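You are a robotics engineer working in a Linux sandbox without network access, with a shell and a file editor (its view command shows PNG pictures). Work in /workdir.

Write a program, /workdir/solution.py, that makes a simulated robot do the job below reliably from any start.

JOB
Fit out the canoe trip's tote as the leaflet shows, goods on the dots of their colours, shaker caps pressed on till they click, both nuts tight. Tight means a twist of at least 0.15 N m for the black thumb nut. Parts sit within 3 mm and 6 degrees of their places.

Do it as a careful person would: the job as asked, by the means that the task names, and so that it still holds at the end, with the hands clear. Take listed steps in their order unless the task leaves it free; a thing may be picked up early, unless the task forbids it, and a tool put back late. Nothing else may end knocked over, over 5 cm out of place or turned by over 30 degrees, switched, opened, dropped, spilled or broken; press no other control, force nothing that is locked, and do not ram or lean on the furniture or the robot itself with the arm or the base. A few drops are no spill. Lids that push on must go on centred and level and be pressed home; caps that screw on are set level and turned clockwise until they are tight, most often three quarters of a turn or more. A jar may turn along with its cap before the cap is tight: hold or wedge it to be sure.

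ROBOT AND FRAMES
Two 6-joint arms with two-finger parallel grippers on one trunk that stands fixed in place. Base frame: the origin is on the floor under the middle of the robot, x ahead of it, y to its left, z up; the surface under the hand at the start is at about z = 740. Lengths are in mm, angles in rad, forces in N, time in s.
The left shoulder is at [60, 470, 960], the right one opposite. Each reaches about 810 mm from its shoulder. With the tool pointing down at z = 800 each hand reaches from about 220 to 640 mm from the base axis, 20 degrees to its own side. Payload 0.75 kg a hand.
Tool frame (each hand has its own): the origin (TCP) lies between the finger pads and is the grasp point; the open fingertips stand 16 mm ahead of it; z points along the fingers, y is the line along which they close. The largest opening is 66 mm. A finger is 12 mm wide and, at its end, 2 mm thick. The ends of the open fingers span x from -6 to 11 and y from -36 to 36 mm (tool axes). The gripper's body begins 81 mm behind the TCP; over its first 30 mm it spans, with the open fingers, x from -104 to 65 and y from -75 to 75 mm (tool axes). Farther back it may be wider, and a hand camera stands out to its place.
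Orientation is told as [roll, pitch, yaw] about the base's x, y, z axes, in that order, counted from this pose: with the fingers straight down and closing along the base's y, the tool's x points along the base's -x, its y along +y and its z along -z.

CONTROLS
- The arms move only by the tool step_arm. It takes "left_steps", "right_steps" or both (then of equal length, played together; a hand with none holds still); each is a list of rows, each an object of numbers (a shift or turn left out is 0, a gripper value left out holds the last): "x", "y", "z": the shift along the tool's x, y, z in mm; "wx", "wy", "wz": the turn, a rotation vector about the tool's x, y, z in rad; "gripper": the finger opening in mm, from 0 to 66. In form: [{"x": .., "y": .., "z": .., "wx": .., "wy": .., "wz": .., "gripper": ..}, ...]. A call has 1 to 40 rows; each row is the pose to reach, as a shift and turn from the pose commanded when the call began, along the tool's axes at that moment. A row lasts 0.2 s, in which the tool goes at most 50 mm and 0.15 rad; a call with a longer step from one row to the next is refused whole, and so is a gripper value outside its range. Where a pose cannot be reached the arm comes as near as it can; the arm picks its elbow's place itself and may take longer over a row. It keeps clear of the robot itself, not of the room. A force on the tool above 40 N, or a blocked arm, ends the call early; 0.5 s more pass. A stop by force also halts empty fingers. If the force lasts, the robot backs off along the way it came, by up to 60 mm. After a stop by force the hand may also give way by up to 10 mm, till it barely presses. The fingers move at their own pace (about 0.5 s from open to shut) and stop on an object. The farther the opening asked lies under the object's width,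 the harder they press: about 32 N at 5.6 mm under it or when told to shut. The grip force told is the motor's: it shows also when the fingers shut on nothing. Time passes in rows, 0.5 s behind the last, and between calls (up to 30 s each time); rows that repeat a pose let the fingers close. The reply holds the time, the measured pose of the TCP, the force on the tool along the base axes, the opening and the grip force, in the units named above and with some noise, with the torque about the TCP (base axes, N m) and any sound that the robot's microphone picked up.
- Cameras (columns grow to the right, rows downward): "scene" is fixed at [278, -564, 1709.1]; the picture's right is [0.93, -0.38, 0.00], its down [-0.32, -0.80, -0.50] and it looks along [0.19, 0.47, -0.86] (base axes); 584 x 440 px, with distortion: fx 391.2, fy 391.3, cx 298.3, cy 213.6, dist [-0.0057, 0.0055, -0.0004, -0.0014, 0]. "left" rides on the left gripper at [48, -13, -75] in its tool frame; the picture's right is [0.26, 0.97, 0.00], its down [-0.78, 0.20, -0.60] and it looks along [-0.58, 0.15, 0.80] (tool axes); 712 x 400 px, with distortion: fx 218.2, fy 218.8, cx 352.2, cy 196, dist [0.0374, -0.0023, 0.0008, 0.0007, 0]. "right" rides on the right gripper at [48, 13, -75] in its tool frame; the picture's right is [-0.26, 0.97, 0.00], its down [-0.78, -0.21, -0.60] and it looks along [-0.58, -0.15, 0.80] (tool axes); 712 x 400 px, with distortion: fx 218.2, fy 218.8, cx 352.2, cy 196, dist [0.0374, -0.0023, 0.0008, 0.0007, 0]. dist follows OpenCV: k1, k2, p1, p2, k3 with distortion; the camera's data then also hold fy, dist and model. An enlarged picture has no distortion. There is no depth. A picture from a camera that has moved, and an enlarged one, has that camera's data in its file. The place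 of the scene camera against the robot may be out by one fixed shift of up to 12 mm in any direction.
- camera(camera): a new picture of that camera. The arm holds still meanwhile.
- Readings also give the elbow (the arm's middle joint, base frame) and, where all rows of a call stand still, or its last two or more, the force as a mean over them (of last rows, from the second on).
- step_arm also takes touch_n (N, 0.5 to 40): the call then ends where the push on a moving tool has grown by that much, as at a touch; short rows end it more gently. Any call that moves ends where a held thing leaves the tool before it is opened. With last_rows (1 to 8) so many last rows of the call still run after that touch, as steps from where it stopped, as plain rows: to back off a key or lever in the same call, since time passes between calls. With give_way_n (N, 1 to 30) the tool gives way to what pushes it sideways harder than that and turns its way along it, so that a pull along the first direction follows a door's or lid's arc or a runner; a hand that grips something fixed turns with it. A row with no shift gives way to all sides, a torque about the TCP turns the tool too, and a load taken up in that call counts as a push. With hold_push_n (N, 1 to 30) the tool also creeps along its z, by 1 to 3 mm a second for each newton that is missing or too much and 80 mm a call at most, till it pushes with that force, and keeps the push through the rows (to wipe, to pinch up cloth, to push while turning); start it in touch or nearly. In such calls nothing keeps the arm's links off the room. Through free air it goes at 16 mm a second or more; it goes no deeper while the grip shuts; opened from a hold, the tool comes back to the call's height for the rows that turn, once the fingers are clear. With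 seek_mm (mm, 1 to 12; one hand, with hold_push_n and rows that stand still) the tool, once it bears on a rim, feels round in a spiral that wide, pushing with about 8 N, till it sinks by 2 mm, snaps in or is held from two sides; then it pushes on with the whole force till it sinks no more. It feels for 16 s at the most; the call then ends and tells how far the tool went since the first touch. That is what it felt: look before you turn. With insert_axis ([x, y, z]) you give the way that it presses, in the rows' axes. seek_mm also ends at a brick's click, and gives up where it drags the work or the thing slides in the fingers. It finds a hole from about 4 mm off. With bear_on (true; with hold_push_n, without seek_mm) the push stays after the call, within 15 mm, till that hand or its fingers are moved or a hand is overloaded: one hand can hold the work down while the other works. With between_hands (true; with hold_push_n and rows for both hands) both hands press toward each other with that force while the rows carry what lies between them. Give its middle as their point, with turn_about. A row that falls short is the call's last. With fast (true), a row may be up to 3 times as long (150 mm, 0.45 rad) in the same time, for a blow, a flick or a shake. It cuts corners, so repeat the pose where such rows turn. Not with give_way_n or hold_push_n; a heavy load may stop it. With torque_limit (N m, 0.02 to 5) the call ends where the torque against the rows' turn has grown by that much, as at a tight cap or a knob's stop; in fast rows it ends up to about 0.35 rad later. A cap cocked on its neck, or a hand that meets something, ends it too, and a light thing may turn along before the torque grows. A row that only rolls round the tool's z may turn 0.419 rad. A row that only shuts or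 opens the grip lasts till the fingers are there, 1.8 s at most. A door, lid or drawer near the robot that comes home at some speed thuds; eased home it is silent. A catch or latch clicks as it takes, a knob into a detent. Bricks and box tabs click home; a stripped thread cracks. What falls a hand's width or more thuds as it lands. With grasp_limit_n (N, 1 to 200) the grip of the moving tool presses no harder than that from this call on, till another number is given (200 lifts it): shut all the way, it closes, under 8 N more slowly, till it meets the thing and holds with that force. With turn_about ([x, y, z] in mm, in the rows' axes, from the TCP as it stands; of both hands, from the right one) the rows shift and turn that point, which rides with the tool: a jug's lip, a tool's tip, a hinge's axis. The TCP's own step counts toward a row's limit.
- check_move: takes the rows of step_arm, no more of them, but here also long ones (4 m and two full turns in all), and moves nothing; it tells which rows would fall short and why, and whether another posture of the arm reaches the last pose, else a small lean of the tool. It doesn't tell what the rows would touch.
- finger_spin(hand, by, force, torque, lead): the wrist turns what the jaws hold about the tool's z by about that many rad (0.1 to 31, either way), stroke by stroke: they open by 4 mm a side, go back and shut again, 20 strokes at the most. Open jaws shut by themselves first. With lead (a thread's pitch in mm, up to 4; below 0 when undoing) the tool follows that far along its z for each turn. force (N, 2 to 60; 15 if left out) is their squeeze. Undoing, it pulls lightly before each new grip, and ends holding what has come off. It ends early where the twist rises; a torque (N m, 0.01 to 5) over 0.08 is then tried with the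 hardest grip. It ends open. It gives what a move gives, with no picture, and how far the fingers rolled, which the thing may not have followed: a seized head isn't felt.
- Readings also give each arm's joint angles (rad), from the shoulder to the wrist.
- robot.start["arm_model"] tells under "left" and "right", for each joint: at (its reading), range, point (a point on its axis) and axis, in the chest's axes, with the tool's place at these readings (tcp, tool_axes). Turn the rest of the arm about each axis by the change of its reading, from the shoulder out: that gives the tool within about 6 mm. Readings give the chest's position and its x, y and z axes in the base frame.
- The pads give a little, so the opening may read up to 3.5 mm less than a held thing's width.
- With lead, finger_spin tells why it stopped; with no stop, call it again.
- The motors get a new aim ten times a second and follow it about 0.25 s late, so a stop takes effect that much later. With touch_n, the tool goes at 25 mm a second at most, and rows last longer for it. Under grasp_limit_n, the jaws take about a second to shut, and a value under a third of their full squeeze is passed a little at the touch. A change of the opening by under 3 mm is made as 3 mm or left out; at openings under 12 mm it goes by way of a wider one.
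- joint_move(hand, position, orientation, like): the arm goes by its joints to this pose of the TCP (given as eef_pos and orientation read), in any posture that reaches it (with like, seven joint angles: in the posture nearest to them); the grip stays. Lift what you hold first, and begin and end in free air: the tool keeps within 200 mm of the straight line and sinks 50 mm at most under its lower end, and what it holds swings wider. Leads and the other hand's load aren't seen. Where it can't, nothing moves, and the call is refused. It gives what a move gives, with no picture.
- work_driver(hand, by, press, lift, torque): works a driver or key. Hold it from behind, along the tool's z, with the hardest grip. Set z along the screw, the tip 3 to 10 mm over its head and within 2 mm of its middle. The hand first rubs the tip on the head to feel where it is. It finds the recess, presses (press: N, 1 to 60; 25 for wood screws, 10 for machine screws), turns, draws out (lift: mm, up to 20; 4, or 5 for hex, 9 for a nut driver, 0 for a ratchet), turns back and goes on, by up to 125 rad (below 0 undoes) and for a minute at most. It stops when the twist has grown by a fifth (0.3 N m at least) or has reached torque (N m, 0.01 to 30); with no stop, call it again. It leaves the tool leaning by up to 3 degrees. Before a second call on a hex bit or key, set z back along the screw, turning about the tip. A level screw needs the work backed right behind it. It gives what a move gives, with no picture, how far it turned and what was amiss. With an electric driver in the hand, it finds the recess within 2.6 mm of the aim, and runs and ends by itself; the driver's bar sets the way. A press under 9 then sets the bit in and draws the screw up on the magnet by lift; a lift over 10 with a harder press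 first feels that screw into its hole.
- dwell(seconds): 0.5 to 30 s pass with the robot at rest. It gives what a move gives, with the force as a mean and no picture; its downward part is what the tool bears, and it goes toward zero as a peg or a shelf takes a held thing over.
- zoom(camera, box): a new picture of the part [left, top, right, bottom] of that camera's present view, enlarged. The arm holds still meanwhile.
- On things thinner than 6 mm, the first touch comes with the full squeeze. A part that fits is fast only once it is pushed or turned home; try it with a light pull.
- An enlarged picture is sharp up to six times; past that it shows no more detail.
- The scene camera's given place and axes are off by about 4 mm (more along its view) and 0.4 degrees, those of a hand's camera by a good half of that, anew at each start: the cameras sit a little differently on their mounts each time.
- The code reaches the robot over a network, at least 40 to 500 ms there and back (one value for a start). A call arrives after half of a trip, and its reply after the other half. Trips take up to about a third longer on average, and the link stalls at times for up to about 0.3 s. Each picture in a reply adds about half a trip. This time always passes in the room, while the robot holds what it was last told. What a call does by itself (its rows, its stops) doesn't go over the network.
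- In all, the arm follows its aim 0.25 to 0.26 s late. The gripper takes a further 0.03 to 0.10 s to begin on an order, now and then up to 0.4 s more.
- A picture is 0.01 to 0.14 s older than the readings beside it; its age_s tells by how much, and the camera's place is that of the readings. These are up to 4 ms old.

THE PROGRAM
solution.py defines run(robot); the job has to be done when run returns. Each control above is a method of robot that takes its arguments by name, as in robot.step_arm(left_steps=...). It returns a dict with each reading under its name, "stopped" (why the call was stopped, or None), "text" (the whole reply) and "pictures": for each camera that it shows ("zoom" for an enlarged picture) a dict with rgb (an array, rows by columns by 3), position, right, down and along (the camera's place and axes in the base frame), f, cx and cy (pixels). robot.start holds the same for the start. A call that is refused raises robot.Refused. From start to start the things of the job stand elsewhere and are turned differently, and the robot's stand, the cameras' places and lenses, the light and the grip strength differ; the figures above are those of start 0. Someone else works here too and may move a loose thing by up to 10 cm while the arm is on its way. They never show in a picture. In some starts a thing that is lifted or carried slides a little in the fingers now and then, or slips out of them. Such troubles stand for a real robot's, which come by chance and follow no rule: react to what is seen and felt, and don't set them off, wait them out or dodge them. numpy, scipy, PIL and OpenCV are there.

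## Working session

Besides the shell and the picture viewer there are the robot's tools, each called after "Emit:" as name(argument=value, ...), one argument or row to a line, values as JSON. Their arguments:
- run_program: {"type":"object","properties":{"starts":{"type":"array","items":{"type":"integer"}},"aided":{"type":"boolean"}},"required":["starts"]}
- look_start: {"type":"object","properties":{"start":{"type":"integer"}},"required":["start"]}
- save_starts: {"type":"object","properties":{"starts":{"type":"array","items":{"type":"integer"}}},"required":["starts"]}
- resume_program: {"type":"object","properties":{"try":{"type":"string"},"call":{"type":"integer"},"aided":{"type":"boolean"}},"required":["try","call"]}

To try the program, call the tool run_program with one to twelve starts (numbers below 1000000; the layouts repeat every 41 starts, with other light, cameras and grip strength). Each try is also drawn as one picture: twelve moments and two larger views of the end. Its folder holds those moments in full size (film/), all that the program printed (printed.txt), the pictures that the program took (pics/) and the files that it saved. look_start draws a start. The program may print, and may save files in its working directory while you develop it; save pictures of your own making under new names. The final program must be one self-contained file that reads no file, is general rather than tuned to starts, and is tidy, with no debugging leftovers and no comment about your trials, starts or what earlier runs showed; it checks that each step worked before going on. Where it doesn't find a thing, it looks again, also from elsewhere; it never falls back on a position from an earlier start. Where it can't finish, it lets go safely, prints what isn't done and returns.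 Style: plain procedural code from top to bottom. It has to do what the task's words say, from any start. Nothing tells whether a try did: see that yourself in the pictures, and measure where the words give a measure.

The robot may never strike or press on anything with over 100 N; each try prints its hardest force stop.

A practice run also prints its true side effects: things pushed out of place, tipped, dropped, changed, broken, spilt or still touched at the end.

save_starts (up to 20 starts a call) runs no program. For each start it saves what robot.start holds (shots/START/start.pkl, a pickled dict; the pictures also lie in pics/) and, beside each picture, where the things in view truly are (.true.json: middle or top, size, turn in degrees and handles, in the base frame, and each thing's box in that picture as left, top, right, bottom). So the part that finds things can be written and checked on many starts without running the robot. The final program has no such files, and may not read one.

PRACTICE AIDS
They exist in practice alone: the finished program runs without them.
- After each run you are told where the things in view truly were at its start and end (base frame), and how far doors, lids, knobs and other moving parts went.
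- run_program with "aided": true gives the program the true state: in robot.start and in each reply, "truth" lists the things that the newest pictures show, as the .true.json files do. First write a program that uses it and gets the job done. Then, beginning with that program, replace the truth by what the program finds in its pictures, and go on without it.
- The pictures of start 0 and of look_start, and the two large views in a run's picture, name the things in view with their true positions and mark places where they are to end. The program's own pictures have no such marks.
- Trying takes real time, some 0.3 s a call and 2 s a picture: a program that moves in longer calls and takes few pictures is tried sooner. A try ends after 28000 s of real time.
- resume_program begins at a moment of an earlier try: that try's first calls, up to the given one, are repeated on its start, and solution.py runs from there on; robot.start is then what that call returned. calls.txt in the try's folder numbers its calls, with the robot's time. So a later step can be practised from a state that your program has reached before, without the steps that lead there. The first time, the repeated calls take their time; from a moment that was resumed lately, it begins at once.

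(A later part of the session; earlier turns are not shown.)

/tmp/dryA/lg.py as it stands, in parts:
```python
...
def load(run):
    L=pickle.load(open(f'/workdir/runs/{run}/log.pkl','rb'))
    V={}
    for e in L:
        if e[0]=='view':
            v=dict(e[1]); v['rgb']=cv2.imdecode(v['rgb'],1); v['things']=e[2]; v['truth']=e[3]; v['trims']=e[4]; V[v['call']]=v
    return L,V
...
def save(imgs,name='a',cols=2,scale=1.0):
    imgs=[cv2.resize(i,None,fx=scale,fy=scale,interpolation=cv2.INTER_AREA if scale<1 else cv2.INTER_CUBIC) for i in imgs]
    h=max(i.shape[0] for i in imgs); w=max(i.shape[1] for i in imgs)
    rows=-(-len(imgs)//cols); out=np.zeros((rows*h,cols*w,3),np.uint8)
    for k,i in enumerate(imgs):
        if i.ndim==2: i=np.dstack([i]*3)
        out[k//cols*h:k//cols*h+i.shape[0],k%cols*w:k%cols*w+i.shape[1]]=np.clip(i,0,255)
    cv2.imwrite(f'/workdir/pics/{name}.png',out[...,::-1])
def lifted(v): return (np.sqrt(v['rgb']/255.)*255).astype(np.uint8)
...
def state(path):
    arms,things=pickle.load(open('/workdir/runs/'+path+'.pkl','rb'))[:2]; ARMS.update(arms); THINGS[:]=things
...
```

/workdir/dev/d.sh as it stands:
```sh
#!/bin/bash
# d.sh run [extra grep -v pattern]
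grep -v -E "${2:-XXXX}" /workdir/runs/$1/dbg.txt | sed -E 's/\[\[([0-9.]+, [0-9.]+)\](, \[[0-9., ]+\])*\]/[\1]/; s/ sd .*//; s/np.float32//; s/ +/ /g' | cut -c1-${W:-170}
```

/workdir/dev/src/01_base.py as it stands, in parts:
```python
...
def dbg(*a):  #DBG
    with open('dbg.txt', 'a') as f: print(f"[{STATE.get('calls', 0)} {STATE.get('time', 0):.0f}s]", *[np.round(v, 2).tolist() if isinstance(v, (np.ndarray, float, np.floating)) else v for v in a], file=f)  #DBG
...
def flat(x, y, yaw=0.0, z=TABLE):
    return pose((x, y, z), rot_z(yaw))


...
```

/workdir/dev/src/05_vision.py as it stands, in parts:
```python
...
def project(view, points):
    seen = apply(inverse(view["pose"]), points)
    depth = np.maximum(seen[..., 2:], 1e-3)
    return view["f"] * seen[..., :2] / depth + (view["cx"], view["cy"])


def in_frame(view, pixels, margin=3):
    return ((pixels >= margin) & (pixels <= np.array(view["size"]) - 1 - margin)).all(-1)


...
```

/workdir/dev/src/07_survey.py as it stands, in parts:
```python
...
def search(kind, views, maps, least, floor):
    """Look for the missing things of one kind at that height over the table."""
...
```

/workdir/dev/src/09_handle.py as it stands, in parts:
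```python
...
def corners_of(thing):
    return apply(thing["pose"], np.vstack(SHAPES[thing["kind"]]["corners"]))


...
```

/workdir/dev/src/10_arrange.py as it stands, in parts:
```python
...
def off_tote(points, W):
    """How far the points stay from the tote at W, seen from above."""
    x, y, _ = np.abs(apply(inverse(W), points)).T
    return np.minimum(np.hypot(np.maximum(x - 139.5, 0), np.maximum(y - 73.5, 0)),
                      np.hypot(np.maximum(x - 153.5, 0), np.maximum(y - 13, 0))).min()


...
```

Emit:
run_program(
  starts=[20,21,22,23,24,25,26,27,28,29],
)

```text
start 20: the program ran to its end; ended at 2078 s after 984 calls; force stops 0; side effects: none; picture: runs/053_start20/film.png
truly, at the start (base frame, mm): plywood tote middle [420.0, 73.0, 828.0], turned -88.0 degrees; long divider middle [420.0, 270.0, 778.0], turned 0.0 degrees; short divider middle [420.0, 310.0, 778.0], turned 0.0 degrees; short divider middle [420.0, 350.0, 778.0], turned 0.0 degrees; short divider middle [420.0, 390.0, 778.0], turned 0.0 degrees; salt shaker middle [630.0, -284.0, 782.0], turned 86.0 degrees; pepper shaker middle [381.0, -360.0, 782.0], turned -157.0 degrees; cinnamon shaker middle [549.0, -366.0, 782.0], turned 65.0 degrees; chili shaker middle [561.0, 88.0, 782.0], turned 5.0 degrees; oil flask middle [687.0, -182.0, 797.0], turned 7.0 degrees; syrup flask middle [562.0, -93.0, 797.0], turned -15.0 degrees; soap flask middle [549.0, -227.0, 797.0], turned -63.0 degrees; match tin middle [372.0, -214.0, 787.0], turned -17.0 degrees; carrying bar middle [273.0, 37.0, 748.0], turned -99.0 degrees; shaker cap middle [451.0, -240.0, 747.0], turned 103.0 degrees; shaker cap middle [295.0, -419.0, 747.0], turned 77.0 degrees
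truly, at the end (base frame, mm): plywood tote middle [420.0, 73.0, 828.0], turned -88.0 degrees; long divider middle [420.0, 73.0, 779.0], turned -88.0 degrees; short divider middle [422.0, 7.0, 779.0], turned 2.0 degrees; short divider middle [420.0, 73.0, 779.0], turned 2.0 degrees; short divider middle [418.0, 139.0, 779.0], turned 2.0 degrees; pepper shaker middle [386.0, 105.0, 791.0], turned -106.0 degrees; cinnamon shaker middle [388.0, 40.0, 791.0], turned 106.0 degrees; chili shaker middle [391.0, -26.0, 791.0], turned -4.0 degrees; oil flask middle [450.0, 174.0, 806.0], turned 46.0 degrees; syrup flask middle [452.0, 107.0, 806.0], turned -4.0 degrees; soap flask middle [454.0, 41.0, 806.0], turned -48.0 degrees; match tin middle [456.0, -25.0, 796.0], turned -66.0 degrees; carrying bar middle [420.0, 73.0, 898.0], turned -88.0 degrees; shaker cap middle [388.0, 40.0, 831.0], turned 125.0 degrees; shaker cap middle [384.0, 171.0, 831.0], turned 128.0 degrees; shaker cap middle [391.0, -26.0, 831.0], turned 179.0 degrees
Mishap: the nut isn't where it was.

start 21: the program ran to its end; ended at 2092 s after 993 calls; force stops 0; side effects: none; picture: runs/053_start21/film.png
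truly, at the start (base frame, mm): plywood tote middle [425.0, -32.0, 828.0], turned 90.0 degrees; long divider middle [420.0, 170.0, 778.0], turned 0.0 degrees; short divider middle [420.0, 210.0, 778.0], turned 0.0 degrees; short divider middle [420.0, 250.0, 778.0], turned 0.0 degrees; short divider middle [420.0, 290.0, 778.0], turned 0.0 degrees; salt shaker middle [451.0, -257.0, 782.0], turned 8.0 degrees; pepper shaker middle [558.0, 6.0, 782.0], turned -54.0 degrees; cinnamon shaker middle [607.0, -239.0, 782.0], turned 136.0 degrees; chili shaker middle [582.0, -539.0, 782.0], turned -57.0 degrees; oil flask middle [433.0, -544.0, 797.0], turned 117.0 degrees; syrup flask middle [361.0, -236.0, 797.0], turned -136.0 degrees; soap flask middle [534.0, -357.0, 797.0], turned 126.0 degrees; match tin middle [570.0, -75.0, 787.0], turned -12.0 degrees; carrying bar middle [265.0, -27.0, 748.0], turned -89.0 degrees; shaker cap middle [361.0, -360.0, 747.0], turned -24.0 degrees; shaker cap middle [272.0, -308.0, 747.0], turned -134.0 degrees
truly, at the end (base frame, mm): plywood tote middle [320.0, -20.0, 828.0], turned 79.0 degrees; long divider middle [321.0, -20.0, 779.0], turned -101.0 degrees; short divider middle [308.0, -85.0, 779.0], turned 169.0 degrees; short divider middle [320.0, -20.0, 779.0], turned -11.0 degrees; short divider middle [333.0, 45.0, 779.0], turned -11.0 degrees; salt shaker middle [332.0, -123.0, 791.0], turned 27.0 degrees; pepper shaker middle [347.0, -58.0, 791.0], turned 4.0 degrees; cinnamon shaker middle [359.0, 6.0, 791.0], turned -166.0 degrees; chili shaker middle [371.0, 70.0, 791.0], turned 41.0 degrees; oil flask middle [269.0, -110.0, 806.0], turned -165.0 degrees; syrup flask middle [283.0, -46.0, 806.0], turned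 -109.0 degrees; soap flask middle [294.0, 19.0, 806.0], turned 174.0 degrees; match tin middle [308.0, 84.0, 796.0], turned 16.0 degrees; carrying bar middle [321.0, -21.0, 898.0], turned -101.0 degrees; shaker cap middle [359.0, 6.0, 831.0], turned 4.0 degrees; shaker cap middle [347.0, -58.0, 831.0], turned -127.0 degrees

start 22: the program ran to its end; ended at 2261 s after 1004 calls; force stops 0; side effects: none; picture: runs/053_start22/film.png
truly, at the start (base frame, mm): plywood tote middle [479.0, 141.0, 828.0], turned 0.0 degrees; long divider middle [420.0, 270.0, 778.0], turned 0.0 degrees; short divider middle [420.0, 310.0, 778.0], turned 0.0 degrees; short divider middle [420.0, 350.0, 778.0], turned 0.0 degrees; short divider middle [420.0, 390.0, 778.0], turned 0.0 degrees; salt shaker middle [627.0, -289.0, 782.0], turned -90.0 degrees; pepper shaker middle [431.0, -129.0, 782.0], turned -17.0 degrees; cinnamon shaker middle [617.0, -404.0, 782.0], turned 34.0 degrees; chili shaker middle [483.0, -233.0, 782.0], turned 101.0 degrees; oil flask middle [558.0, -292.0, 797.0], turned 179.0 degrees; syrup flask middle [604.0, -131.0, 797.0], turned -101.0 degrees; soap flask middle [377.0, -406.0, 797.0], turned -6.0 degrees; match tin middle [520.0, -1.0, 787.0], turned -92.0 degrees; carrying bar middle [251.0, 60.0, 748.0], turned -91.0 degrees; shaker cap middle [290.0, -258.0, 747.0], turned -90.0 degrees; shaker cap middle [366.0, -309.0, 747.0], turned 82.0 degrees
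truly, at the end (base frame, mm): plywood tote middle [365.0, 33.0, 828.0], turned -79.0 degrees; long divider middle [366.0, 32.0, 779.0], turned -79.0 degrees; short divider middle [378.0, -32.0, 779.0], turned 11.0 degrees; short divider middle [366.0, 32.0, 779.0], turned 11.0 degrees; short divider middle [353.0, 97.0, 779.0], turned 11.0 degrees; salt shaker middle [314.0, 123.0, 791.0], turned -40.0 degrees; pepper shaker middle [327.0, 59.0, 791.0], turned -57.0 degrees; cinnamon shaker middle [338.0, -7.0, 791.0], turned 85.0 degrees; chili shaker middle [353.0, -71.0, 791.0], turned 84.0 degrees; oil flask middle [379.0, 136.0, 806.0], turned -51.0 degrees; syrup flask middle [392.0, 71.0, 806.0], turned -71.0 degrees; soap flask middle [404.0, 6.0, 806.0], turned 34.0 degrees; match tin middle [417.0, -58.0, 796.0], turned -92.0 degrees; carrying bar middle [366.0, 33.0, 898.0], turned -79.0 degrees; shaker cap middle [338.0, -7.0, 831.0], turned 113.0 degrees; shaker cap middle [353.0, -71.0, 831.0], turned -15.0 degrees
Mishap: the bar isn't where it was.

start 23: the program ran to its end; ended at 1947 s after 1037 calls; force stops 0; side effects: none; picture: runs/053_start23/film.png
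truly, at the start (base frame, mm): plywood tote middle [459.0, -1.0, 828.0], turned -86.0 degrees; long divider middle [470.0, 220.0, 778.0], turned 0.0 degrees; short divider middle [470.0, 260.0, 778.0], turned 0.0 degrees; short divider middle [470.0, 300.0, 778.0], turned 0.0 degrees; short divider middle [470.0, 340.0, 778.0], turned 0.0 degrees; salt shaker middle [690.0, -412.0, 782.0], turned -80.0 degrees; pepper shaker middle [537.0, -218.0, 782.0], turned -15.0 degrees; cinnamon shaker middle [497.0, -351.0, 782.0], turned -112.0 degrees; chili shaker middle [430.0, -221.0, 782.0], turned 103.0 degrees; oil flask middle [619.0, -123.0, 797.0], turned 2.0 degrees; syrup flask middle [624.0, 3.0, 797.0], turned -146.0 degrees; soap flask middle [618.0, -234.0, 797.0], turned -41.0 degrees; match tin middle [715.0, -274.0, 787.0], turned 138.0 degrees; carrying bar middle [312.0, 16.0, 748.0], turned -93.0 degrees; shaker cap middle [347.0, -219.0, 747.0], turned 133.0 degrees; shaker cap middle [333.0, -485.0, 747.0], turned -116.0 degrees
truly, at the end (base frame, mm): plywood tote middle [349.0, 31.0, 828.0], turned -91.0 degrees; long divider middle [349.0, 31.0, 779.0], turned -91.0 degrees; short divider middle [348.0, -35.0, 779.0], turned -1.0 degrees; short divider middle [349.0, 31.0, 779.0], turned -1.0 degrees; short divider middle [351.0, 97.0, 779.0], turned -1.0 degrees; pepper shaker middle [316.0, 64.0, 791.0], turned 14.0 degrees; cinnamon shaker middle [315.0, -2.0, 791.0], turned -73.0 degrees; chili shaker middle [315.0, -67.0, 791.0], turned 82.0 degrees; oil flask middle [383.0, 129.0, 806.0], turned 132.0 degrees; syrup flask middle [384.0, 63.0, 806.0], turned -137.0 degrees; soap flask middle [382.0, -2.0, 806.0], turned -11.0 degrees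; match tin middle [381.0, -69.0, 796.0], turned -83.0 degrees; carrying bar middle [349.0, 31.0, 898.0], turned -91.0 degrees; shaker cap middle [316.0, 64.0, 831.0], turned 153.0 degrees; shaker cap middle [319.0, 131.0, 831.0], turned 13.0 degrees; shaker cap middle [315.0, -2.0, 831.0], turned -95.0 degrees

start 24: the program ran to its end; ended at 883 s after 475 calls; force stops 0; side effects: none; picture: runs/053_start24/film.png
truly, at the start (base frame, mm): plywood tote middle [466.0, -92.0, 828.0], turned -90.0 degrees; long divider middle [470.0, 120.0, 778.0], turned 0.0 degrees; short divider middle [470.0, 160.0, 778.0], turned 0.0 degrees; short divider middle [470.0, 200.0, 778.0], turned 0.0 degrees; short divider middle [470.0, 240.0, 778.0], turned 0.0 degrees; salt shaker middle [318.0, -418.0, 782.0], turned 156.0 degrees; pepper shaker middle [514.0, -296.0, 782.0], turned 166.0 degrees; cinnamon shaker middle [640.0, -589.0, 782.0], turned -156.0 degrees; chili shaker middle [398.0, -292.0, 782.0], turned 92.0 degrees; oil flask middle [706.0, -450.0, 797.0], turned -80.0 degrees; syrup flask middle [615.0, -72.0, 797.0], turned -164.0 degrees; soap flask middle [543.0, -597.0, 797.0], turned -110.0 degrees; match tin middle [632.0, -144.0, 787.0], turned -99.0 degrees; carrying bar middle [303.0, -33.0, 748.0], turned -91.0 degrees; shaker cap middle [475.0, -482.0, 747.0], turned -122.0 degrees; shaker cap middle [600.0, -421.0, 747.0], turned 129.0 degrees
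truly, at the end (base frame, mm): plywood tote middle [395.0, -74.0, 828.0], turned -103.0 degrees; long divider middle [486.0, 74.0, 774.0], turned -16.0 degrees; short divider middle [470.0, 162.0, 778.0], turned 0.0 degrees; short divider middle [470.0, 200.0, 778.0], turned 0.0 degrees; short divider middle [470.0, 240.0, 778.0], turned 0.0 degrees; salt shaker middle [318.0, -418.0, 782.0], turned 156.0 degrees; pepper shaker middle [514.0, -296.0, 782.0], turned 166.0 degrees; cinnamon shaker middle [640.0, -589.0, 782.0], turned -156.0 degrees; chili shaker middle [398.0, -292.0, 782.0], turned 92.0 degrees; oil flask middle [706.0, -450.0, 797.0], turned -80.0 degrees; syrup flask middle [615.0, -72.0, 797.0], turned -164.0 degrees; soap flask middle [543.0, -597.0, 797.0], turned -110.0 degrees; match tin middle [632.0, -144.0, 787.0], turned -99.0 degrees; carrying bar middle [503.0, 423.0, 748.0], turned 30.0 degrees; shaker cap middle [475.0, -482.0, 747.0], turned -122.0 degrees; shaker cap middle [600.0, -421.0, 747.0], turned 129.0 degrees
Mishap: the left hand was stopped on its way.
Mishap: the rack isn't where it was.
Mishap: the rack isn't where it was.
Mishap: the rack isn't where it was.
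Mishap: the rack isn't where it was.
Mishap: the rack isn't where it was.
Stopped: a step keeps failing. Not done: the long divider, short divider 1, short divider 2, short divider 3, the syrup flask, the soap flask, the oil flask, the match tin, the pepper shaker, the cinnamon shaker, the salt shaker, the chili shaker, the pepper shaker's cap, the cinnamon shaker's cap, the salt shaker's cap, the chili shaker's cap, the check of the goods, the bar, starting the right nut, starting the left nut, tightening the right nut, tightening the left nut.

start 25: the program ran to its end; ended at 2021 s after 1069 calls; force stops 0; side effects: none; picture: runs/053_start25/film.png
truly, at the start (base frame, mm): plywood tote middle [464.0, 37.0, 828.0], turned -113.0 degrees; long divider middle [420.0, 270.0, 778.0], turned 0.0 degrees; short divider middle [420.0, 310.0, 778.0], turned 0.0 degrees; short divider middle [420.0, 350.0, 778.0], turned 0.0 degrees; short divider middle [420.0, 390.0, 778.0], turned 0.0 degrees; salt shaker middle [463.0, -469.0, 782.0], turned -123.0 degrees; pepper shaker middle [494.0, -284.0, 782.0], turned 45.0 degrees; cinnamon shaker middle [468.0, -186.0, 782.0], turned -140.0 degrees; chili shaker middle [382.0, -241.0, 782.0], turned 74.0 degrees; oil flask middle [692.0, -230.0, 797.0], turned -7.0 degrees; syrup flask middle [454.0, -361.0, 797.0], turned -94.0 degrees; soap flask middle [626.0, -299.0, 797.0], turned 98.0 degrees; match tin middle [618.0, -418.0, 787.0], turned 61.0 degrees; carrying bar middle [247.0, 74.0, 748.0], turned -88.0 degrees; shaker cap middle [284.0, -164.0, 747.0], turned 62.0 degrees; shaker cap middle [263.0, -264.0, 747.0], turned -84.0 degrees
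truly, at the end (base frame, mm): plywood tote middle [381.0, 26.0, 828.0], turned -101.0 degrees; long divider middle [381.0, 26.0, 779.0], turned -101.0 degrees; short divider middle [368.0, -39.0, 779.0], turned -11.0 degrees; short divider middle [381.0, 25.0, 779.0], turned -11.0 degrees; short divider middle [394.0, 90.0, 779.0], turned -11.0 degrees; salt shaker middle [367.0, 128.0, 791.0], turned -14.0 degrees; pepper shaker middle [354.0, 64.0, 791.0], turned 74.0 degrees; cinnamon shaker middle [342.0, -1.0, 791.0], turned -122.0 degrees; chili shaker middle [330.0, -65.0, 791.0], turned 42.0 degrees; oil flask middle [431.0, 115.0, 806.0], turned 92.0 degrees; syrup flask middle [419.0, 51.0, 806.0], turned -59.0 degrees; soap flask middle [407.0, -13.0, 806.0], turned 136.0 degrees; match tin middle [395.0, -77.0, 796.0], turned 120.0 degrees; carrying bar middle [382.0, 26.0, 898.0], turned -101.0 degrees; shaker cap middle [354.0, 64.0, 831.0], turned 70.0 degrees; shaker cap middle [342.0, -1.0, 831.0], turned -76.0 degrees
Mishap: the cap isn't where it was.

start 26: the program ran to its end; ended at 2142 s after 1155 calls; force stops 0; side effects: none; picture: runs/053_start26/film.png
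truly, at the start (base frame, mm): plywood tote middle [412.0, 72.0, 828.0], turned -85.0 degrees; long divider middle [420.0, 270.0, 778.0], turned 0.0 degrees; short divider middle [420.0, 310.0, 778.0], turned 0.0 degrees; short divider middle [420.0, 350.0, 778.0], turned 0.0 degrees; short divider middle [420.0, 390.0, 778.0], turned 0.0 degrees; salt shaker middle [559.0, -197.0, 782.0], turned 146.0 degrees; pepper shaker middle [474.0, -227.0, 782.0], turned 176.0 degrees; cinnamon shaker middle [620.0, -287.0, 782.0], turned 176.0 degrees; chili shaker middle [291.0, -326.0, 782.0], turned -11.0 degrees; oil flask middle [469.0, -356.0, 797.0], turned 105.0 degrees; syrup flask middle [569.0, -104.0, 797.0], turned 76.0 degrees; soap flask middle [394.0, -168.0, 797.0], turned 58.0 degrees; match tin middle [597.0, 34.0, 787.0], turned -128.0 degrees; carrying bar middle [268.0, 84.0, 748.0], turned -84.0 degrees; shaker cap middle [273.0, -161.0, 747.0], turned 150.0 degrees; shaker cap middle [269.0, -234.0, 747.0], turned -92.0 degrees
truly, at the end (base frame, mm): plywood tote middle [406.0, 74.0, 828.0], turned -86.0 degrees; long divider middle [406.0, 74.0, 779.0], turned -86.0 degrees; short divider middle [411.0, 8.0, 779.0], turned 4.0 degrees; short divider middle [406.0, 74.0, 779.0], turned 4.0 degrees; short divider middle [401.0, 140.0, 779.0], turned 4.0 degrees; salt shaker middle [367.0, 169.0, 791.0], turned -177.0 degrees; pepper shaker middle [370.0, 104.0, 791.0], turned -170.0 degrees; cinnamon shaker middle [376.0, 39.0, 791.0], turned -148.0 degrees; chili shaker middle [380.0, -26.0, 791.0], turned -34.0 degrees; oil flask middle [433.0, 175.0, 806.0], turned -90.0 degrees; syrup flask middle [436.0, 109.0, 806.0], turned 88.0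 degrees; soap flask middle [442.0, 44.0, 806.0], turned 73.0 degrees; match tin middle [447.0, -22.0, 796.0], turned -162.0 degrees; carrying bar middle [406.0, 74.0, 898.0], turned -86.0 degrees; shaker cap middle [370.0, 104.0, 831.0], turned 114.0 degrees; shaker cap middle [376.0, 39.0, 831.0], turned -88.0 degrees
Mishap: the right hand was stopped on its way up.

start 27: the program ran to its end; ended at 1813 s after 925 calls; force stops 0; side effects: none; picture: runs/053_start27/film.png
truly, at the start (base frame, mm): plywood tote middle [483.0, 22.0, 828.0], turned -91.0 degrees; long divider middle [470.0, 220.0, 778.0], turned 0.0 degrees; short divider middle [470.0, 260.0, 778.0], turned 0.0 degrees; short divider middle [470.0, 300.0, 778.0], turned 0.0 degrees; short divider middle [470.0, 340.0, 778.0], turned 0.0 degrees; salt shaker middle [311.0, -326.0, 782.0], turned 69.0 degrees; pepper shaker middle [543.0, -211.0, 782.0], turned 142.0 degrees; cinnamon shaker middle [640.0, -60.0, 782.0], turned 16.0 degrees; chili shaker middle [463.0, -307.0, 782.0], turned 111.0 degrees; oil flask middle [569.0, -298.0, 797.0], turned 129.0 degrees; syrup flask middle [782.0, -323.0, 797.0], turned -23.0 degrees; soap flask middle [690.0, -327.0, 797.0], turned 75.0 degrees; match tin middle [487.0, -401.0, 787.0], turned 2.0 degrees; carrying bar middle [324.0, -51.0, 748.0], turned -89.0 degrees; shaker cap middle [384.0, -214.0, 747.0], turned -14.0 degrees; shaker cap middle [608.0, -405.0, 747.0], turned -151.0 degrees
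truly, at the end (base frame, mm): plywood tote middle [350.0, 26.0, 828.0], turned -90.0 degrees; long divider middle [351.0, 26.0, 779.0], turned -90.0 degrees; short divider middle [350.0, -40.0, 779.0], turned 0.0 degrees; short divider middle [351.0, 26.0, 779.0], turned 0.0 degrees; short divider middle [350.0, 92.0, 779.0], turned 0.0 degrees; salt shaker middle [317.0, 126.0, 791.0], turned 119.0 degrees; pepper shaker middle [317.0, 59.0, 791.0], turned 172.0 degrees; cinnamon shaker middle [317.0, -6.0, 791.0], turned 36.0 degrees; chili shaker middle [317.0, -73.0, 791.0], turned 101.0 degrees; oil flask middle [385.0, 126.0, 806.0], turned -170.0 degrees; syrup flask middle [383.0, 58.0, 806.0], turned 92.0 degrees; soap flask middle [383.0, -7.0, 806.0], turned 124.0 degrees; match tin middle [384.0, -72.0, 796.0], turned 66.0 degrees; carrying bar middle [350.0, 26.0, 898.0], turned -90.0 degrees; shaker cap middle [317.0, 59.0, 831.0], turned 16.0 degrees; shaker cap middle [317.0, -73.0, 831.0], turned -91.0 degrees

start 28: the program ran to its end; ended at 1877 s after 882 calls; force stops 0; side effects: none; picture: runs/053_start28/film.png
truly, at the start (base frame, mm): plywood tote middle [431.0, 52.0, 828.0], turned -90.0 degrees; long divider middle [420.0, 270.0, 778.0], turned 0.0 degrees; short divider middle [420.0, 310.0, 778.0], turned 0.0 degrees; short divider middle [420.0, 350.0, 778.0], turned 0.0 degrees; short divider middle [420.0, 390.0, 778.0], turned 0.0 degrees; salt shaker middle [279.0, -396.0, 782.0], turned 1.0 degrees; pepper shaker middle [582.0, 125.0, 782.0], turned 44.0 degrees; cinnamon shaker middle [386.0, -466.0, 782.0], turned -113.0 degrees; chili shaker middle [428.0, -237.0, 782.0], turned -16.0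 degrees; oil flask middle [527.0, -285.0, 797.0], turned 160.0 degrees; syrup flask middle [615.0, -392.0, 797.0], turned -85.0 degrees; soap flask middle [593.0, -153.0, 797.0], turned 107.0 degrees; match tin middle [559.0, 10.0, 787.0], turned 164.0 degrees; carrying bar middle [292.0, 45.0, 748.0], turned -100.0 degrees; shaker cap middle [413.0, -163.0, 747.0], turned -179.0 degrees; shaker cap middle [349.0, -310.0, 747.0], turned 162.0 degrees
truly, at the end (base frame, mm): plywood tote middle [322.0, 67.0, 828.0], turned -78.0 degrees; long divider middle [322.0, 67.0, 779.0], turned -78.0 degrees; short divider middle [336.0, 2.0, 779.0], turned 12.0 degrees; short divider middle [322.0, 67.0, 779.0], turned 12.0 degrees; short divider middle [308.0, 132.0, 779.0], turned 12.0 degrees; salt shaker middle [270.0, 157.0, 791.0], turned 114.0 degrees; pepper shaker middle [283.0, 92.0, 791.0], turned 25.0 degrees; cinnamon shaker middle [296.0, 28.0, 791.0], turned -50.0 degrees; chili shaker middle [311.0, -36.0, 791.0], turned -34.0 degrees; oil flask middle [334.0, 170.0, 806.0], turned -178.0 degrees; syrup flask middle [348.0, 107.0, 806.0], turned -33.0 degrees; soap flask middle [362.0, 42.0, 806.0], turned 140.0 degrees; match tin middle [375.0, -24.0, 796.0], turned 137.0 degrees; carrying bar middle [322.0, 67.0, 898.0], turned -78.0 degrees; shaker cap middle [296.0, 28.0, 831.0], turned -157.0 degrees; shaker cap middle [270.0, 157.0, 831.0], turned -97.0 degrees

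start 29: the program ran to its end; ended at 2661 s after 1234 calls; force stops 0; side effects: none; picture: runs/053_start29/film.png
truly, at the start (base frame, mm): plywood tote middle [401.0, 43.0, 828.0], turned -95.0 degrees; long divider middle [420.0, 270.0, 778.0], turned 0.0 degrees; short divider middle [420.0, 310.0, 778.0], turned 0.0 degrees; short divider middle [420.0, 350.0, 778.0], turned 0.0 degrees; short divider middle [420.0, 390.0, 778.0], turned 0.0 degrees; salt shaker middle [442.0, -262.0, 782.0], turned -59.0 degrees; pepper shaker middle [456.0, -347.0, 782.0], turned -122.0 degrees; cinnamon shaker middle [376.0, -421.0, 782.0], turned -11.0 degrees; chili shaker middle [435.0, -169.0, 782.0], turned 70.0 degrees; oil flask middle [553.0, -19.0, 797.0], turned 9.0 degrees; syrup flask middle [675.0, -221.0, 797.0], turned 102.0 degrees; soap flask middle [610.0, -336.0, 797.0], turned 16.0 degrees; match tin middle [537.0, -314.0, 787.0], turned -177.0 degrees; carrying bar middle [283.0, 71.0, 748.0], turned 89.0 degrees; shaker cap middle [278.0, -234.0, 747.0], turned 160.0 degrees; shaker cap middle [477.0, -444.0, 747.0], turned -31.0 degrees
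truly, at the end (base frame, mm): plywood tote middle [400.0, 43.0, 828.0], turned -95.0 degrees; long divider middle [400.0, 43.0, 779.0], turned -95.0 degrees; short divider middle [394.0, -23.0, 779.0], turned -5.0 degrees; short divider middle [401.0, 43.0, 779.0], turned -5.0 degrees; short divider middle [407.0, 108.0, 779.0], turned -5.0 degrees; salt shaker middle [377.0, 144.0, 791.0], turned 166.0 degrees; pepper shaker middle [370.0, 78.0, 791.0], turned -109.0 degrees; cinnamon shaker middle [364.0, 14.0, 791.0], turned 34.0 degrees; chili shaker middle [358.0, -53.0, 791.0], turned 24.0 degrees; oil flask middle [443.0, 138.0, 806.0], turned -95.0 degrees; syrup flask middle [437.0, 72.0, 806.0], turned 128.0 degrees; soap flask middle [431.0, 8.0, 806.0], turned 45.0 degrees; match tin middle [424.0, -58.0, 796.0], turned -132.0 degrees; carrying bar middle [401.0, 43.0, 898.0], turned 85.0 degrees; shaker cap middle [370.0, 78.0, 831.0], turned 176.0 degrees; shaker cap middle [358.0, -53.0, 831.0], turned 34.0 degrees
Mishap: the left hand was stopped on its way.
Mishap: the right hand was stopped on its way.
Mishap: the pepper shaker isn't where it was.
Mishap: the salt shaker doesn't go down.
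```

```bash
cd /workdir/dev; W=220 ./d.sh 053_start24 "search\|sight\|dots\|settle" | head -40; for s in 20 21 22 23 25 26 27 28 29; do echo $s; grep -h "TROUBLE\|!!" /workdir/runs/053_start$s/dbg.txt | grep -v "torque\|snap" | cut -c1-190; done
```

```text
[4 8s] dots 5.699999809265137 [1, 2, 3, 4, 5, 6, 7]
[4 8s] sight 0.8799999952316284 581 [0.23, 0.12, 0.34] [0.09, 0.09, 0.04]
[4 8s] calib 1 [464.09, -85.59] -89.14 [0.0]
[6 14s] dots 5.820000171661377 [0, 1, 2, 3, 4, 5, 6, 7]
[6 14s] sight 0.8399999737739563 915 [0.13, 0.07, 0.19] [0.08, 0.07, 0.03]
[6 14s] calib 2 [461.38, -81.9] -89.72 [1.7, 1.3]
[8 17s] dots 5.679999828338623 [0, 1, 2, 3, 4, 5, 6, 7]
[8 17s] sight 0.8700000047683716 811 [0.07, 0.11, 0.21] [0.1, 0.12, 0.05]
[8 17s] calib 3 [465.36, -85.24] -89.35 [1.5, 2.1, 1.4]
[10 19s] dots 5.570000171661377 [0, 1, 2, 3, 4, 5, 6, 7]
[10 19s] sight 0.8600000143051147 825 [0.14, 0.1, 0.23] [0.11, 0.07, 0.03]
[12 23s] dots 5.71999979019165 [0, 1, 2, 3, 4, 5, 6, 7]
[12 23s] sight 0.8299999833106995 908 [0.19, 0.16, 0.31] [0.08, 0.08, 0.03]
[14 29s] dots 5.840000152587891 [0, 1, 2, 3, 4, 5, 6, 7]
[14 29s] sight 0.8799999952316284 800 [0.12, 0.17, 0.26] [0.12, 0.07, 0.04]
[16 32s] dots 4.820000171661377 [0, 1, 2, 3, 5, 6, 7]
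[16 32s] sight 0.7699999809265137 1106 [0.05, 0.11, 0.15] [0.06, 0.06, 0.04]
[18 34s] dots 5.980000019073486 [0, 1, 2, 3, 4, 5, 6, 7]
[18 34s] sight 0.8299999833106995 1247 [0.06, 0.06, 0.13] [0.08, 0.04, 0.02]
[20 36s] dots 4.920000076293945 [1, 2, 3, 4, 5, 6, 7]
[20 36s] sight 0.8799999952316284 959 [0.04, 0.04, 0.13] [0.05, 0.08, 0.02]
[22 38s] dots 5.989999771118164 [0, 1, 2, 3, 4, 5, 6, 7]
[22 38s] sight 0.8399999737739563 1091 [0.11, 0.1, 0.18] [0.07, 0.05, 0.02]
[22 38s] calib 10 [465.71, -87.57] -89.91 [2.2, 3.9, 3.4, 2.6, 3.5, 4.4, 3.3, 5.9, 4.5, 4.9]
[26 50s] dots 4.96999979019165 [1, 2, 3, 4, 5, 6, 7]
[26 50s] sight 0.9200000166893005 1036 [0.06, 0.08, 0.15] [0.06, 0.07, 0.03]
[26 50s] calib 11 [465.16, -87.76] -89.97 [2.2, 3.9, 3.4, 2.6, 3.5, 4.4, 3.2, 5.9, 4.5, 4.9, 0.0]
[28 55s] dots 5.269999980926514 [1, 2, 3, 4, 5, 6, 7]
[28 55s] sight 0.9399999976158142 784 [0.06, 0.13, 0.21] [0.09, 0.13, 0.05]
[28 55s] calib 12 [463.06, -87.96] -90.18 [2.2, 3.9, 3.5, 2.6, 3.5, 4.4, 3.2, 5.9, 4.5, 4.9, 0.2, 0.5]
[30 59s] dots 4.989999771118164 [1, 2, 4, 5, 6, 7]
[30 59s] sight 0.949999988079071 748 [0.14, 0.13, 0.22] [0.09, 0.08, 0.04]
[30 59s] calib 13 [464.24, -89.19] -90.06 [2.2, 3.9, 3.4, 2.6, 3.5, 4.4, 3.3, 5.9, 4.5, 4.9, 0.4, 0.9, 0.7]
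[32 62s] dots 1.9700000286102295 []
[34 66s] dots 3.059999942779541 [1, 2, 3, 4, 7]
[34 66s] sight 0.8999999761581421 1398 [0.03, 0.04, 0.07] [0.06, 0.05, 0.01]
[36 71s] dots 4.639999866485596 [1, 2, 4, 5, 6, 7]
[36 71s] sight 0.9300000071525574 959 [0.05, 0.07, 0.14] [0.07, 0.1, 0.02]
[38 74s] dots 3.440000057220459 [1, 2, 4, 5, 6, 7]
[38 74s] sight 0.9300000071525574 850 [0.07, 0.08, 0.18] [0.12, 0.12, 0.03]
20
[672 1426s] TROUBLE the nut isn't where it was ['carry_out', 'start_nut', 'fetch', 'take', 'grasp', 'fit_standing']
21
[988 2082s]   !! left ['stopped in row 4 (left hand): the held thing left the tool; the commanded pose is now the measured one']
22
[92 206s] TROUBLE the bar isn't where it was ['carry_out', 'arrange', 'move_aside', 'take', 'grasp', 'fit_standing']
23
25
[632 1187s] TROUBLE the cap isn't where it was ['carry_out', 'put_cap', 'fetch', 'take', 'grasp', 'fit_standing']
26
[257 454s]   !! right ['stopped in row 6 (right hand): the held thing left the tool; the commanded pose is now the measured one']
[257 454s] TROUBLE the right hand was stopped on its way up ['carry_out', 'put_good', 'fetch', 'take', 'lift']
[938 1770s]   !! right ['stopped in row 3 (right hand): the held thing left the tool; the commanded pose is now the measured one']
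[1103 2065s]   !! left ['stopped in row 3 (left hand): the held thing left the tool; the commanded pose is now the measured one']
[1145 2127s]   !! left ['stopped in row 4 (left hand): the held thing left the tool; the commanded pose is now the measured one']
27
28
29
[98 216s]   !! left ['stopped in row 40 (left hand): the held thing left the tool; the commanded pose is now the measured one']
[98 216s] TROUBLE the left hand was stopped on its way ['carry_out', 'arrange', 'move_aside', 'set_down', 'travel', 'follow']
[434 911s]   !! right ['stopped in row 4 (right hand): the held thing left the tool; the commanded pose is now the measured one']
[434 911s] TROUBLE the right hand was stopped on its way ['carry_out', 'put_good', 'travel', 'follow']
[499 1059s] TROUBLE the pepper shaker isn't where it was ['carry_out', 'stand_up', 'take', 'grasp', 'fit_standing']
[788 1714s] TROUBLE the salt shaker doesn't go down ['carry_out', 'put_cap', 'stand']
```

View /workdir/runs/053_start24/film.png

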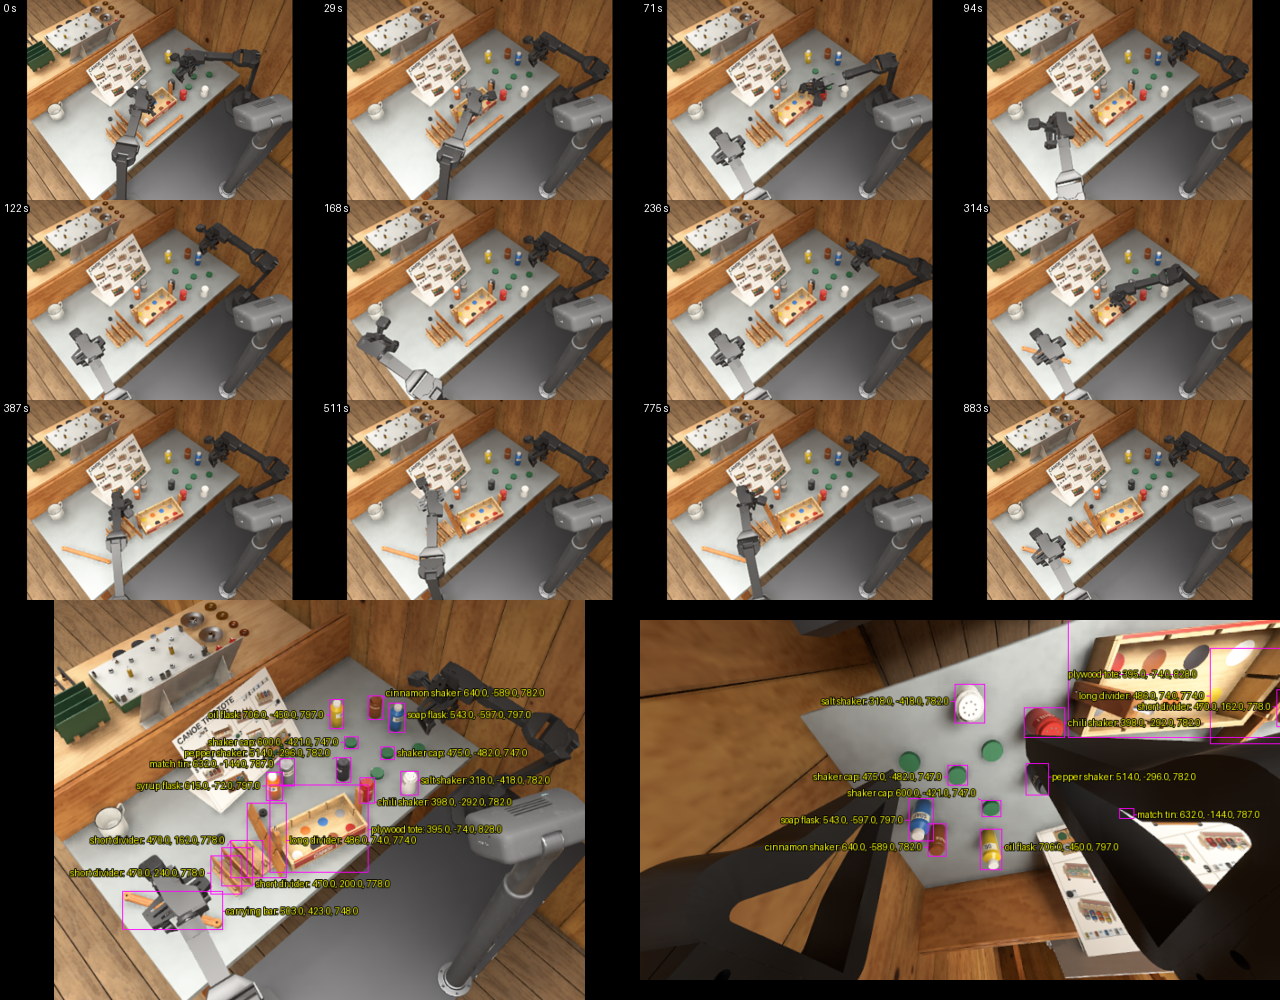

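```bash
cd /workdir/dev; W=220 ./d.sh 053_start24 "zzz" | grep -v "sight\|dots\|calib\|search" | head -34; cat d.sh; grep -h "held thing left" /workdir/runs/0[345]*/dbg.txt | wc -l
```

```text
[172 260s] KEEP k0
[172 260s] work place 12 4.28 [393.45, -70.0] -102.0 False
[172 260s] aside bar left 0.05 [1.5, 0.0, 19.5, 0.0, 180.0, 0.0] [499.85, 428.53, 740.0, 0.0, 0.0, 30.39]
[174 279s] fit bar 0.82 218 moved [1.28, 0.12, 0.03, 0.05, -0.01, 0.01]
[178 285s] settle left 2 0.94 [0.9]
[179 287s] gripped bar 23.2 [0.38, 0.69, 0.68, 0.37, 0.07, 0.22]
[183 299s] held bar [0.83, 213.0] 0.0 slid [-0.32, 0.52, -0.42, -0.06, -0.27, 0.0] base [-0.32, 0.52, -0.42, -0.06, -0.27, 0.0]
[184 302s] settle left 1 1.48 [1.14]
[185 303s] lower -3 [1.04, 0.72, 0.96, 0.07, -0.51, 0.29] [-5.5, 1.1, 11.2]
[187 306s] drag right [-18.5, -68.5, 50.0, 0.0, 180.0, 0.0]
[190 314s] fit tote 0.89 596 moved [-0.25, 0.11, 0.04, -0.11, -0.03, -0.06]
[195 323s] settle right 3 0.43 [-0.45]
[196 324s] gripped tote 9.7 [-0.5, 0.14, 0.94, -0.07, 0.11, -0.07]
[199 329s] dragged to [-1.37, -7.84, 0.0, 0.0, 0.0, 0.58] [-2.3, -5.4, -4.8]
[204 339s] fit tote 0.87 966 moved [-0.31, -0.15, 0.18, -0.04, 0.02, 0.45]
[204 339s] is at [-1.63, -9.28, 0.18, -0.04, 0.02, 0.57]
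[204 339s] drag left [-18.5, -68.5, 50.0, 0.0, 180.0, 0.0]
[208 348s] fit tote 0.83 689 moved [-0.54, -0.11, 0.83, -0.09, -0.05, 0.03]
[211 353s] settle left 1 0.31 [0.06]
[212 355s] gripped tote 9.7 [0.0, 0.1, 0.07, 0.27, -0.13, -0.39]
[215 358s] dragged to [2.97, -3.03, 0.0, 0.0, 0.0, -0.33] [-2.0, -4.0, 6.3]
[220 367s] fit tote 0.79 1010 moved [-0.34, -0.96, 0.31, -0.03, -0.02, 0.32]
[220 367s] is at [1.6, -0.5, 0.31, -0.03, -0.02, -0.43]
[220 367s] KEEP k1
[220 367s] plan long divider left 0.66 6.0 False [392.63, -71.46, 749.31]
[223 375s] fit rack 0.7 555 moved [1.04, 0.37, 1.43, 0.02, -0.05, 0.05]
[223 375s] rider long divider 0.65 [0.06, -0.08, 0.02]
[228 385s] settle left 3 0.28 [-0.4]
[229 386s] gripped long divider 4.1 [0.08, -0.56, 1.64, 0.07, 0.13, -0.07]
[231 390s] !! left ['heard: thud', 'stopped in row 8 (left hand): the held thing left the tool; the commanded pose is now the measured one']
[231 390s] TROUBLE the left hand was stopped on its way ['carry_out', 'put_long_divider', 'slot_in', 'travel', 'follow']
[231 390s] KEEP trouble230
[277 450s] either way cinnamon shaker 0.28 other 0.25 [523.3, 73.52] [-0.06, -1.0] 0.69
[277 450s] either way cinnamon shaker 0.25 other 0.25 [278.91, 509.4] [-0.01, 1.0] 0.67
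#!/bin/bash
# d.sh run [extra grep -v pattern]
grep -v -E "${2:-XXXX}" /workdir/runs/$1/dbg.txt | sed -E 's/\[\[([0-9.]+, [0-9.]+)\](, \[[0-9., ]+\])*\]/[\1]/; s/ sd .*//; s/np.float32//; s/ +/ /g' | cut -c1-${W:-170}
24
```

```bash
cd /workdir/dev; python3 - <<'E'
import glob,re,collections
C=collections.Counter(); n=0
for f in sorted(glob.glob('/workdir/runs/0[345]*_start*/dbg.txt')):
    L=open(f).read().split('\n'); last=None
    if any('calib' in l for l in L): n+=1
    for i,l in enumerate(L):
        m=re.search(r'gripped (.*?) [\d.]+ \[',l)
        if m: last=m.group(1)
        if 'held thing left' in l and 'TROUBLE' in L[i+1]:
            C[last]+=1
            if 'divider' in last or last in('bar','cap','nut'): print(f[14:26],last,l[:12],L[i+1][12:160])
print(n,C)
E
```

```text
032_start6/d nut [788 1552s]  TROUBLE the right hand was stopped on its way ['carry_out', 'start_nut', 'travel', 'follow']
039_start10/ nut [752 1392s]  TROUBLE the left hand was stopped on its way ['carry_out', 'start_nut', 'fetch', 'set_down', 'travel', 'follow']
047_start54/ bar [633 1226s]  TROUBLE the left hand was stopped on its way ['carry_out', 'put_bar', 'slot_in', 'travel', 'follow']
053_start24/ long divider [231 390s]   ROUBLE the left hand was stopped on its way ['carry_out', 'put_long_divider', 'slot_in', 'travel', 'follow']
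053_start29/ bar [98 216s]    OUBLE the left hand was stopped on its way ['carry_out', 'arrange', 'move_aside', 'set_down', 'travel', 'follow']
60 Counter({'salt shaker': 3, 'match tin': 3, 'nut': 2, 'oil flask': 2, 'bar': 2, 'cinnamon shaker': 1, 'soap flask': 1, 'long divider': 1, 'syrup flask': 1, 'pepper shaker': 1})
```

```bash
cd /workdir/dev; cat > q40.py <<'E'
from lg import *
import glob,re
for f in sorted(glob.glob('/workdir/runs/0[345]*_start*/dbg.txt')):
    L=open(f).read().split('\n'); run=f.split('/')[3]; g=None
    for i,l in enumerate(L):
        if 'gripped' in l: g=int(re.search(r' (\d+)s',l).group(1))
        if 'held thing left' in l and 'TROUBLE' in L[i+1]:
            c=int(l[1:].split()[0]); t=int(re.search(r' (\d+)s',l).group(1))
            p=f'/workdir/runs/{run}/trouble{c-1}.pkl'
            if not os.path.exists(p): print(run,c,'no pkl',t-g); continue
            arms,things=pickle.load(open(p,'rb'))[:2]
            h=[a['held'] for a in arms.values() if a['held'] is not None][0]; tote=[x for x in things if x['name']=='tote'][0]
            d=h['pose'][:3,3]-h['home'][0][:3,3]
            print(run,c,h['name'],'after',t-g,'s; from home',round(np.hypot(*d[:2])),'up',round(d[2]),'off tote',round(off_tote([h['pose'][:3,3]],tote['pose'])),re.search(r'row \d+',l).group(0),'thud' in l,'n grips',sum('gripped' in x for x in L[:i]))
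E
python3 q40.py; cat > q41.py <<'E'
from lg import *
L,V=load('053_start24'); state('053_start24/trouble230')
vs=[V[c] for c in V if 231<c<=290]
t={'kind':'long divider','pose':flat(486,74,np.radians(-16))}
vs=sorted(vs,key=lambda v:-in_frame(v,project(v,corners_of(t))).mean()/np.linalg.norm(v['pose'][:3,3]-t['pose'][:3,3]))[:4]
save([lifted(v) for v in vs],'a',2,0.9)
E
python3 q41.py
```

```text
032_start6 788 nut after 2 s; from home 2 up 123 off tote 90 row 6 True n grips 28
039_start10 374 cinnamon shaker after 3 s; from home 1 up 116 off tote 373 row 5 False n grips 12
039_start10 752 nut after 5 s; from home 98 up 124 off tote 15 row 11 True n grips 27
039_start5 269 soap flask after 3 s; from home 0 up 74 off tote 195 row 1 False n grips 6
041_start14 149 salt shaker after 4 s; from home 13 up 150 off tote 69 row 6 False n grips 4
043_start16 381 match tin after 4 s; from home 2 up 162 off tote 59 row 8 True n grips 11
043_start6 529 salt shaker after 4 s; from home 6 up 150 off tote 63 row 5 False n grips 17
043_start6 584 salt shaker after 4 s; from home 3 up 139 off tote 39 row 5 False n grips 18
047_start46 362 match tin after 4 s; from home 6 up 165 off tote 257 row 8 True n grips 11
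047_start46 416 match tin after 7 s; from home 296 up 68 off tote 403 row 27 True n grips 12
047_start53 305 oil flask after 9 s; from home 428 up 67 off tote 61 row 32 True n grips 9
047_start54 633 bar after 2 s; from home 1 up 33 off tote 262 row 1 False n grips 23
050_start53 62 oil flask after 4 s; from home 4 up 160 off tote 366 row 5 False n grips 1
053_start24 231 long divider after 4 s; from home 9 up 201 off tote 55 row 8 True n grips 4
053_start26 257 syrup flask after 2 s; from home 2 up 67 off tote 82 row 6 False n grips 5
053_start29 98 bar after 10 s; from home 425 up 23 off tote 257 row 40 False n grips 1
053_start29 434 pepper shaker after 3 s; from home 2 up 119 off tote 244 row 4 False n grips 10
```

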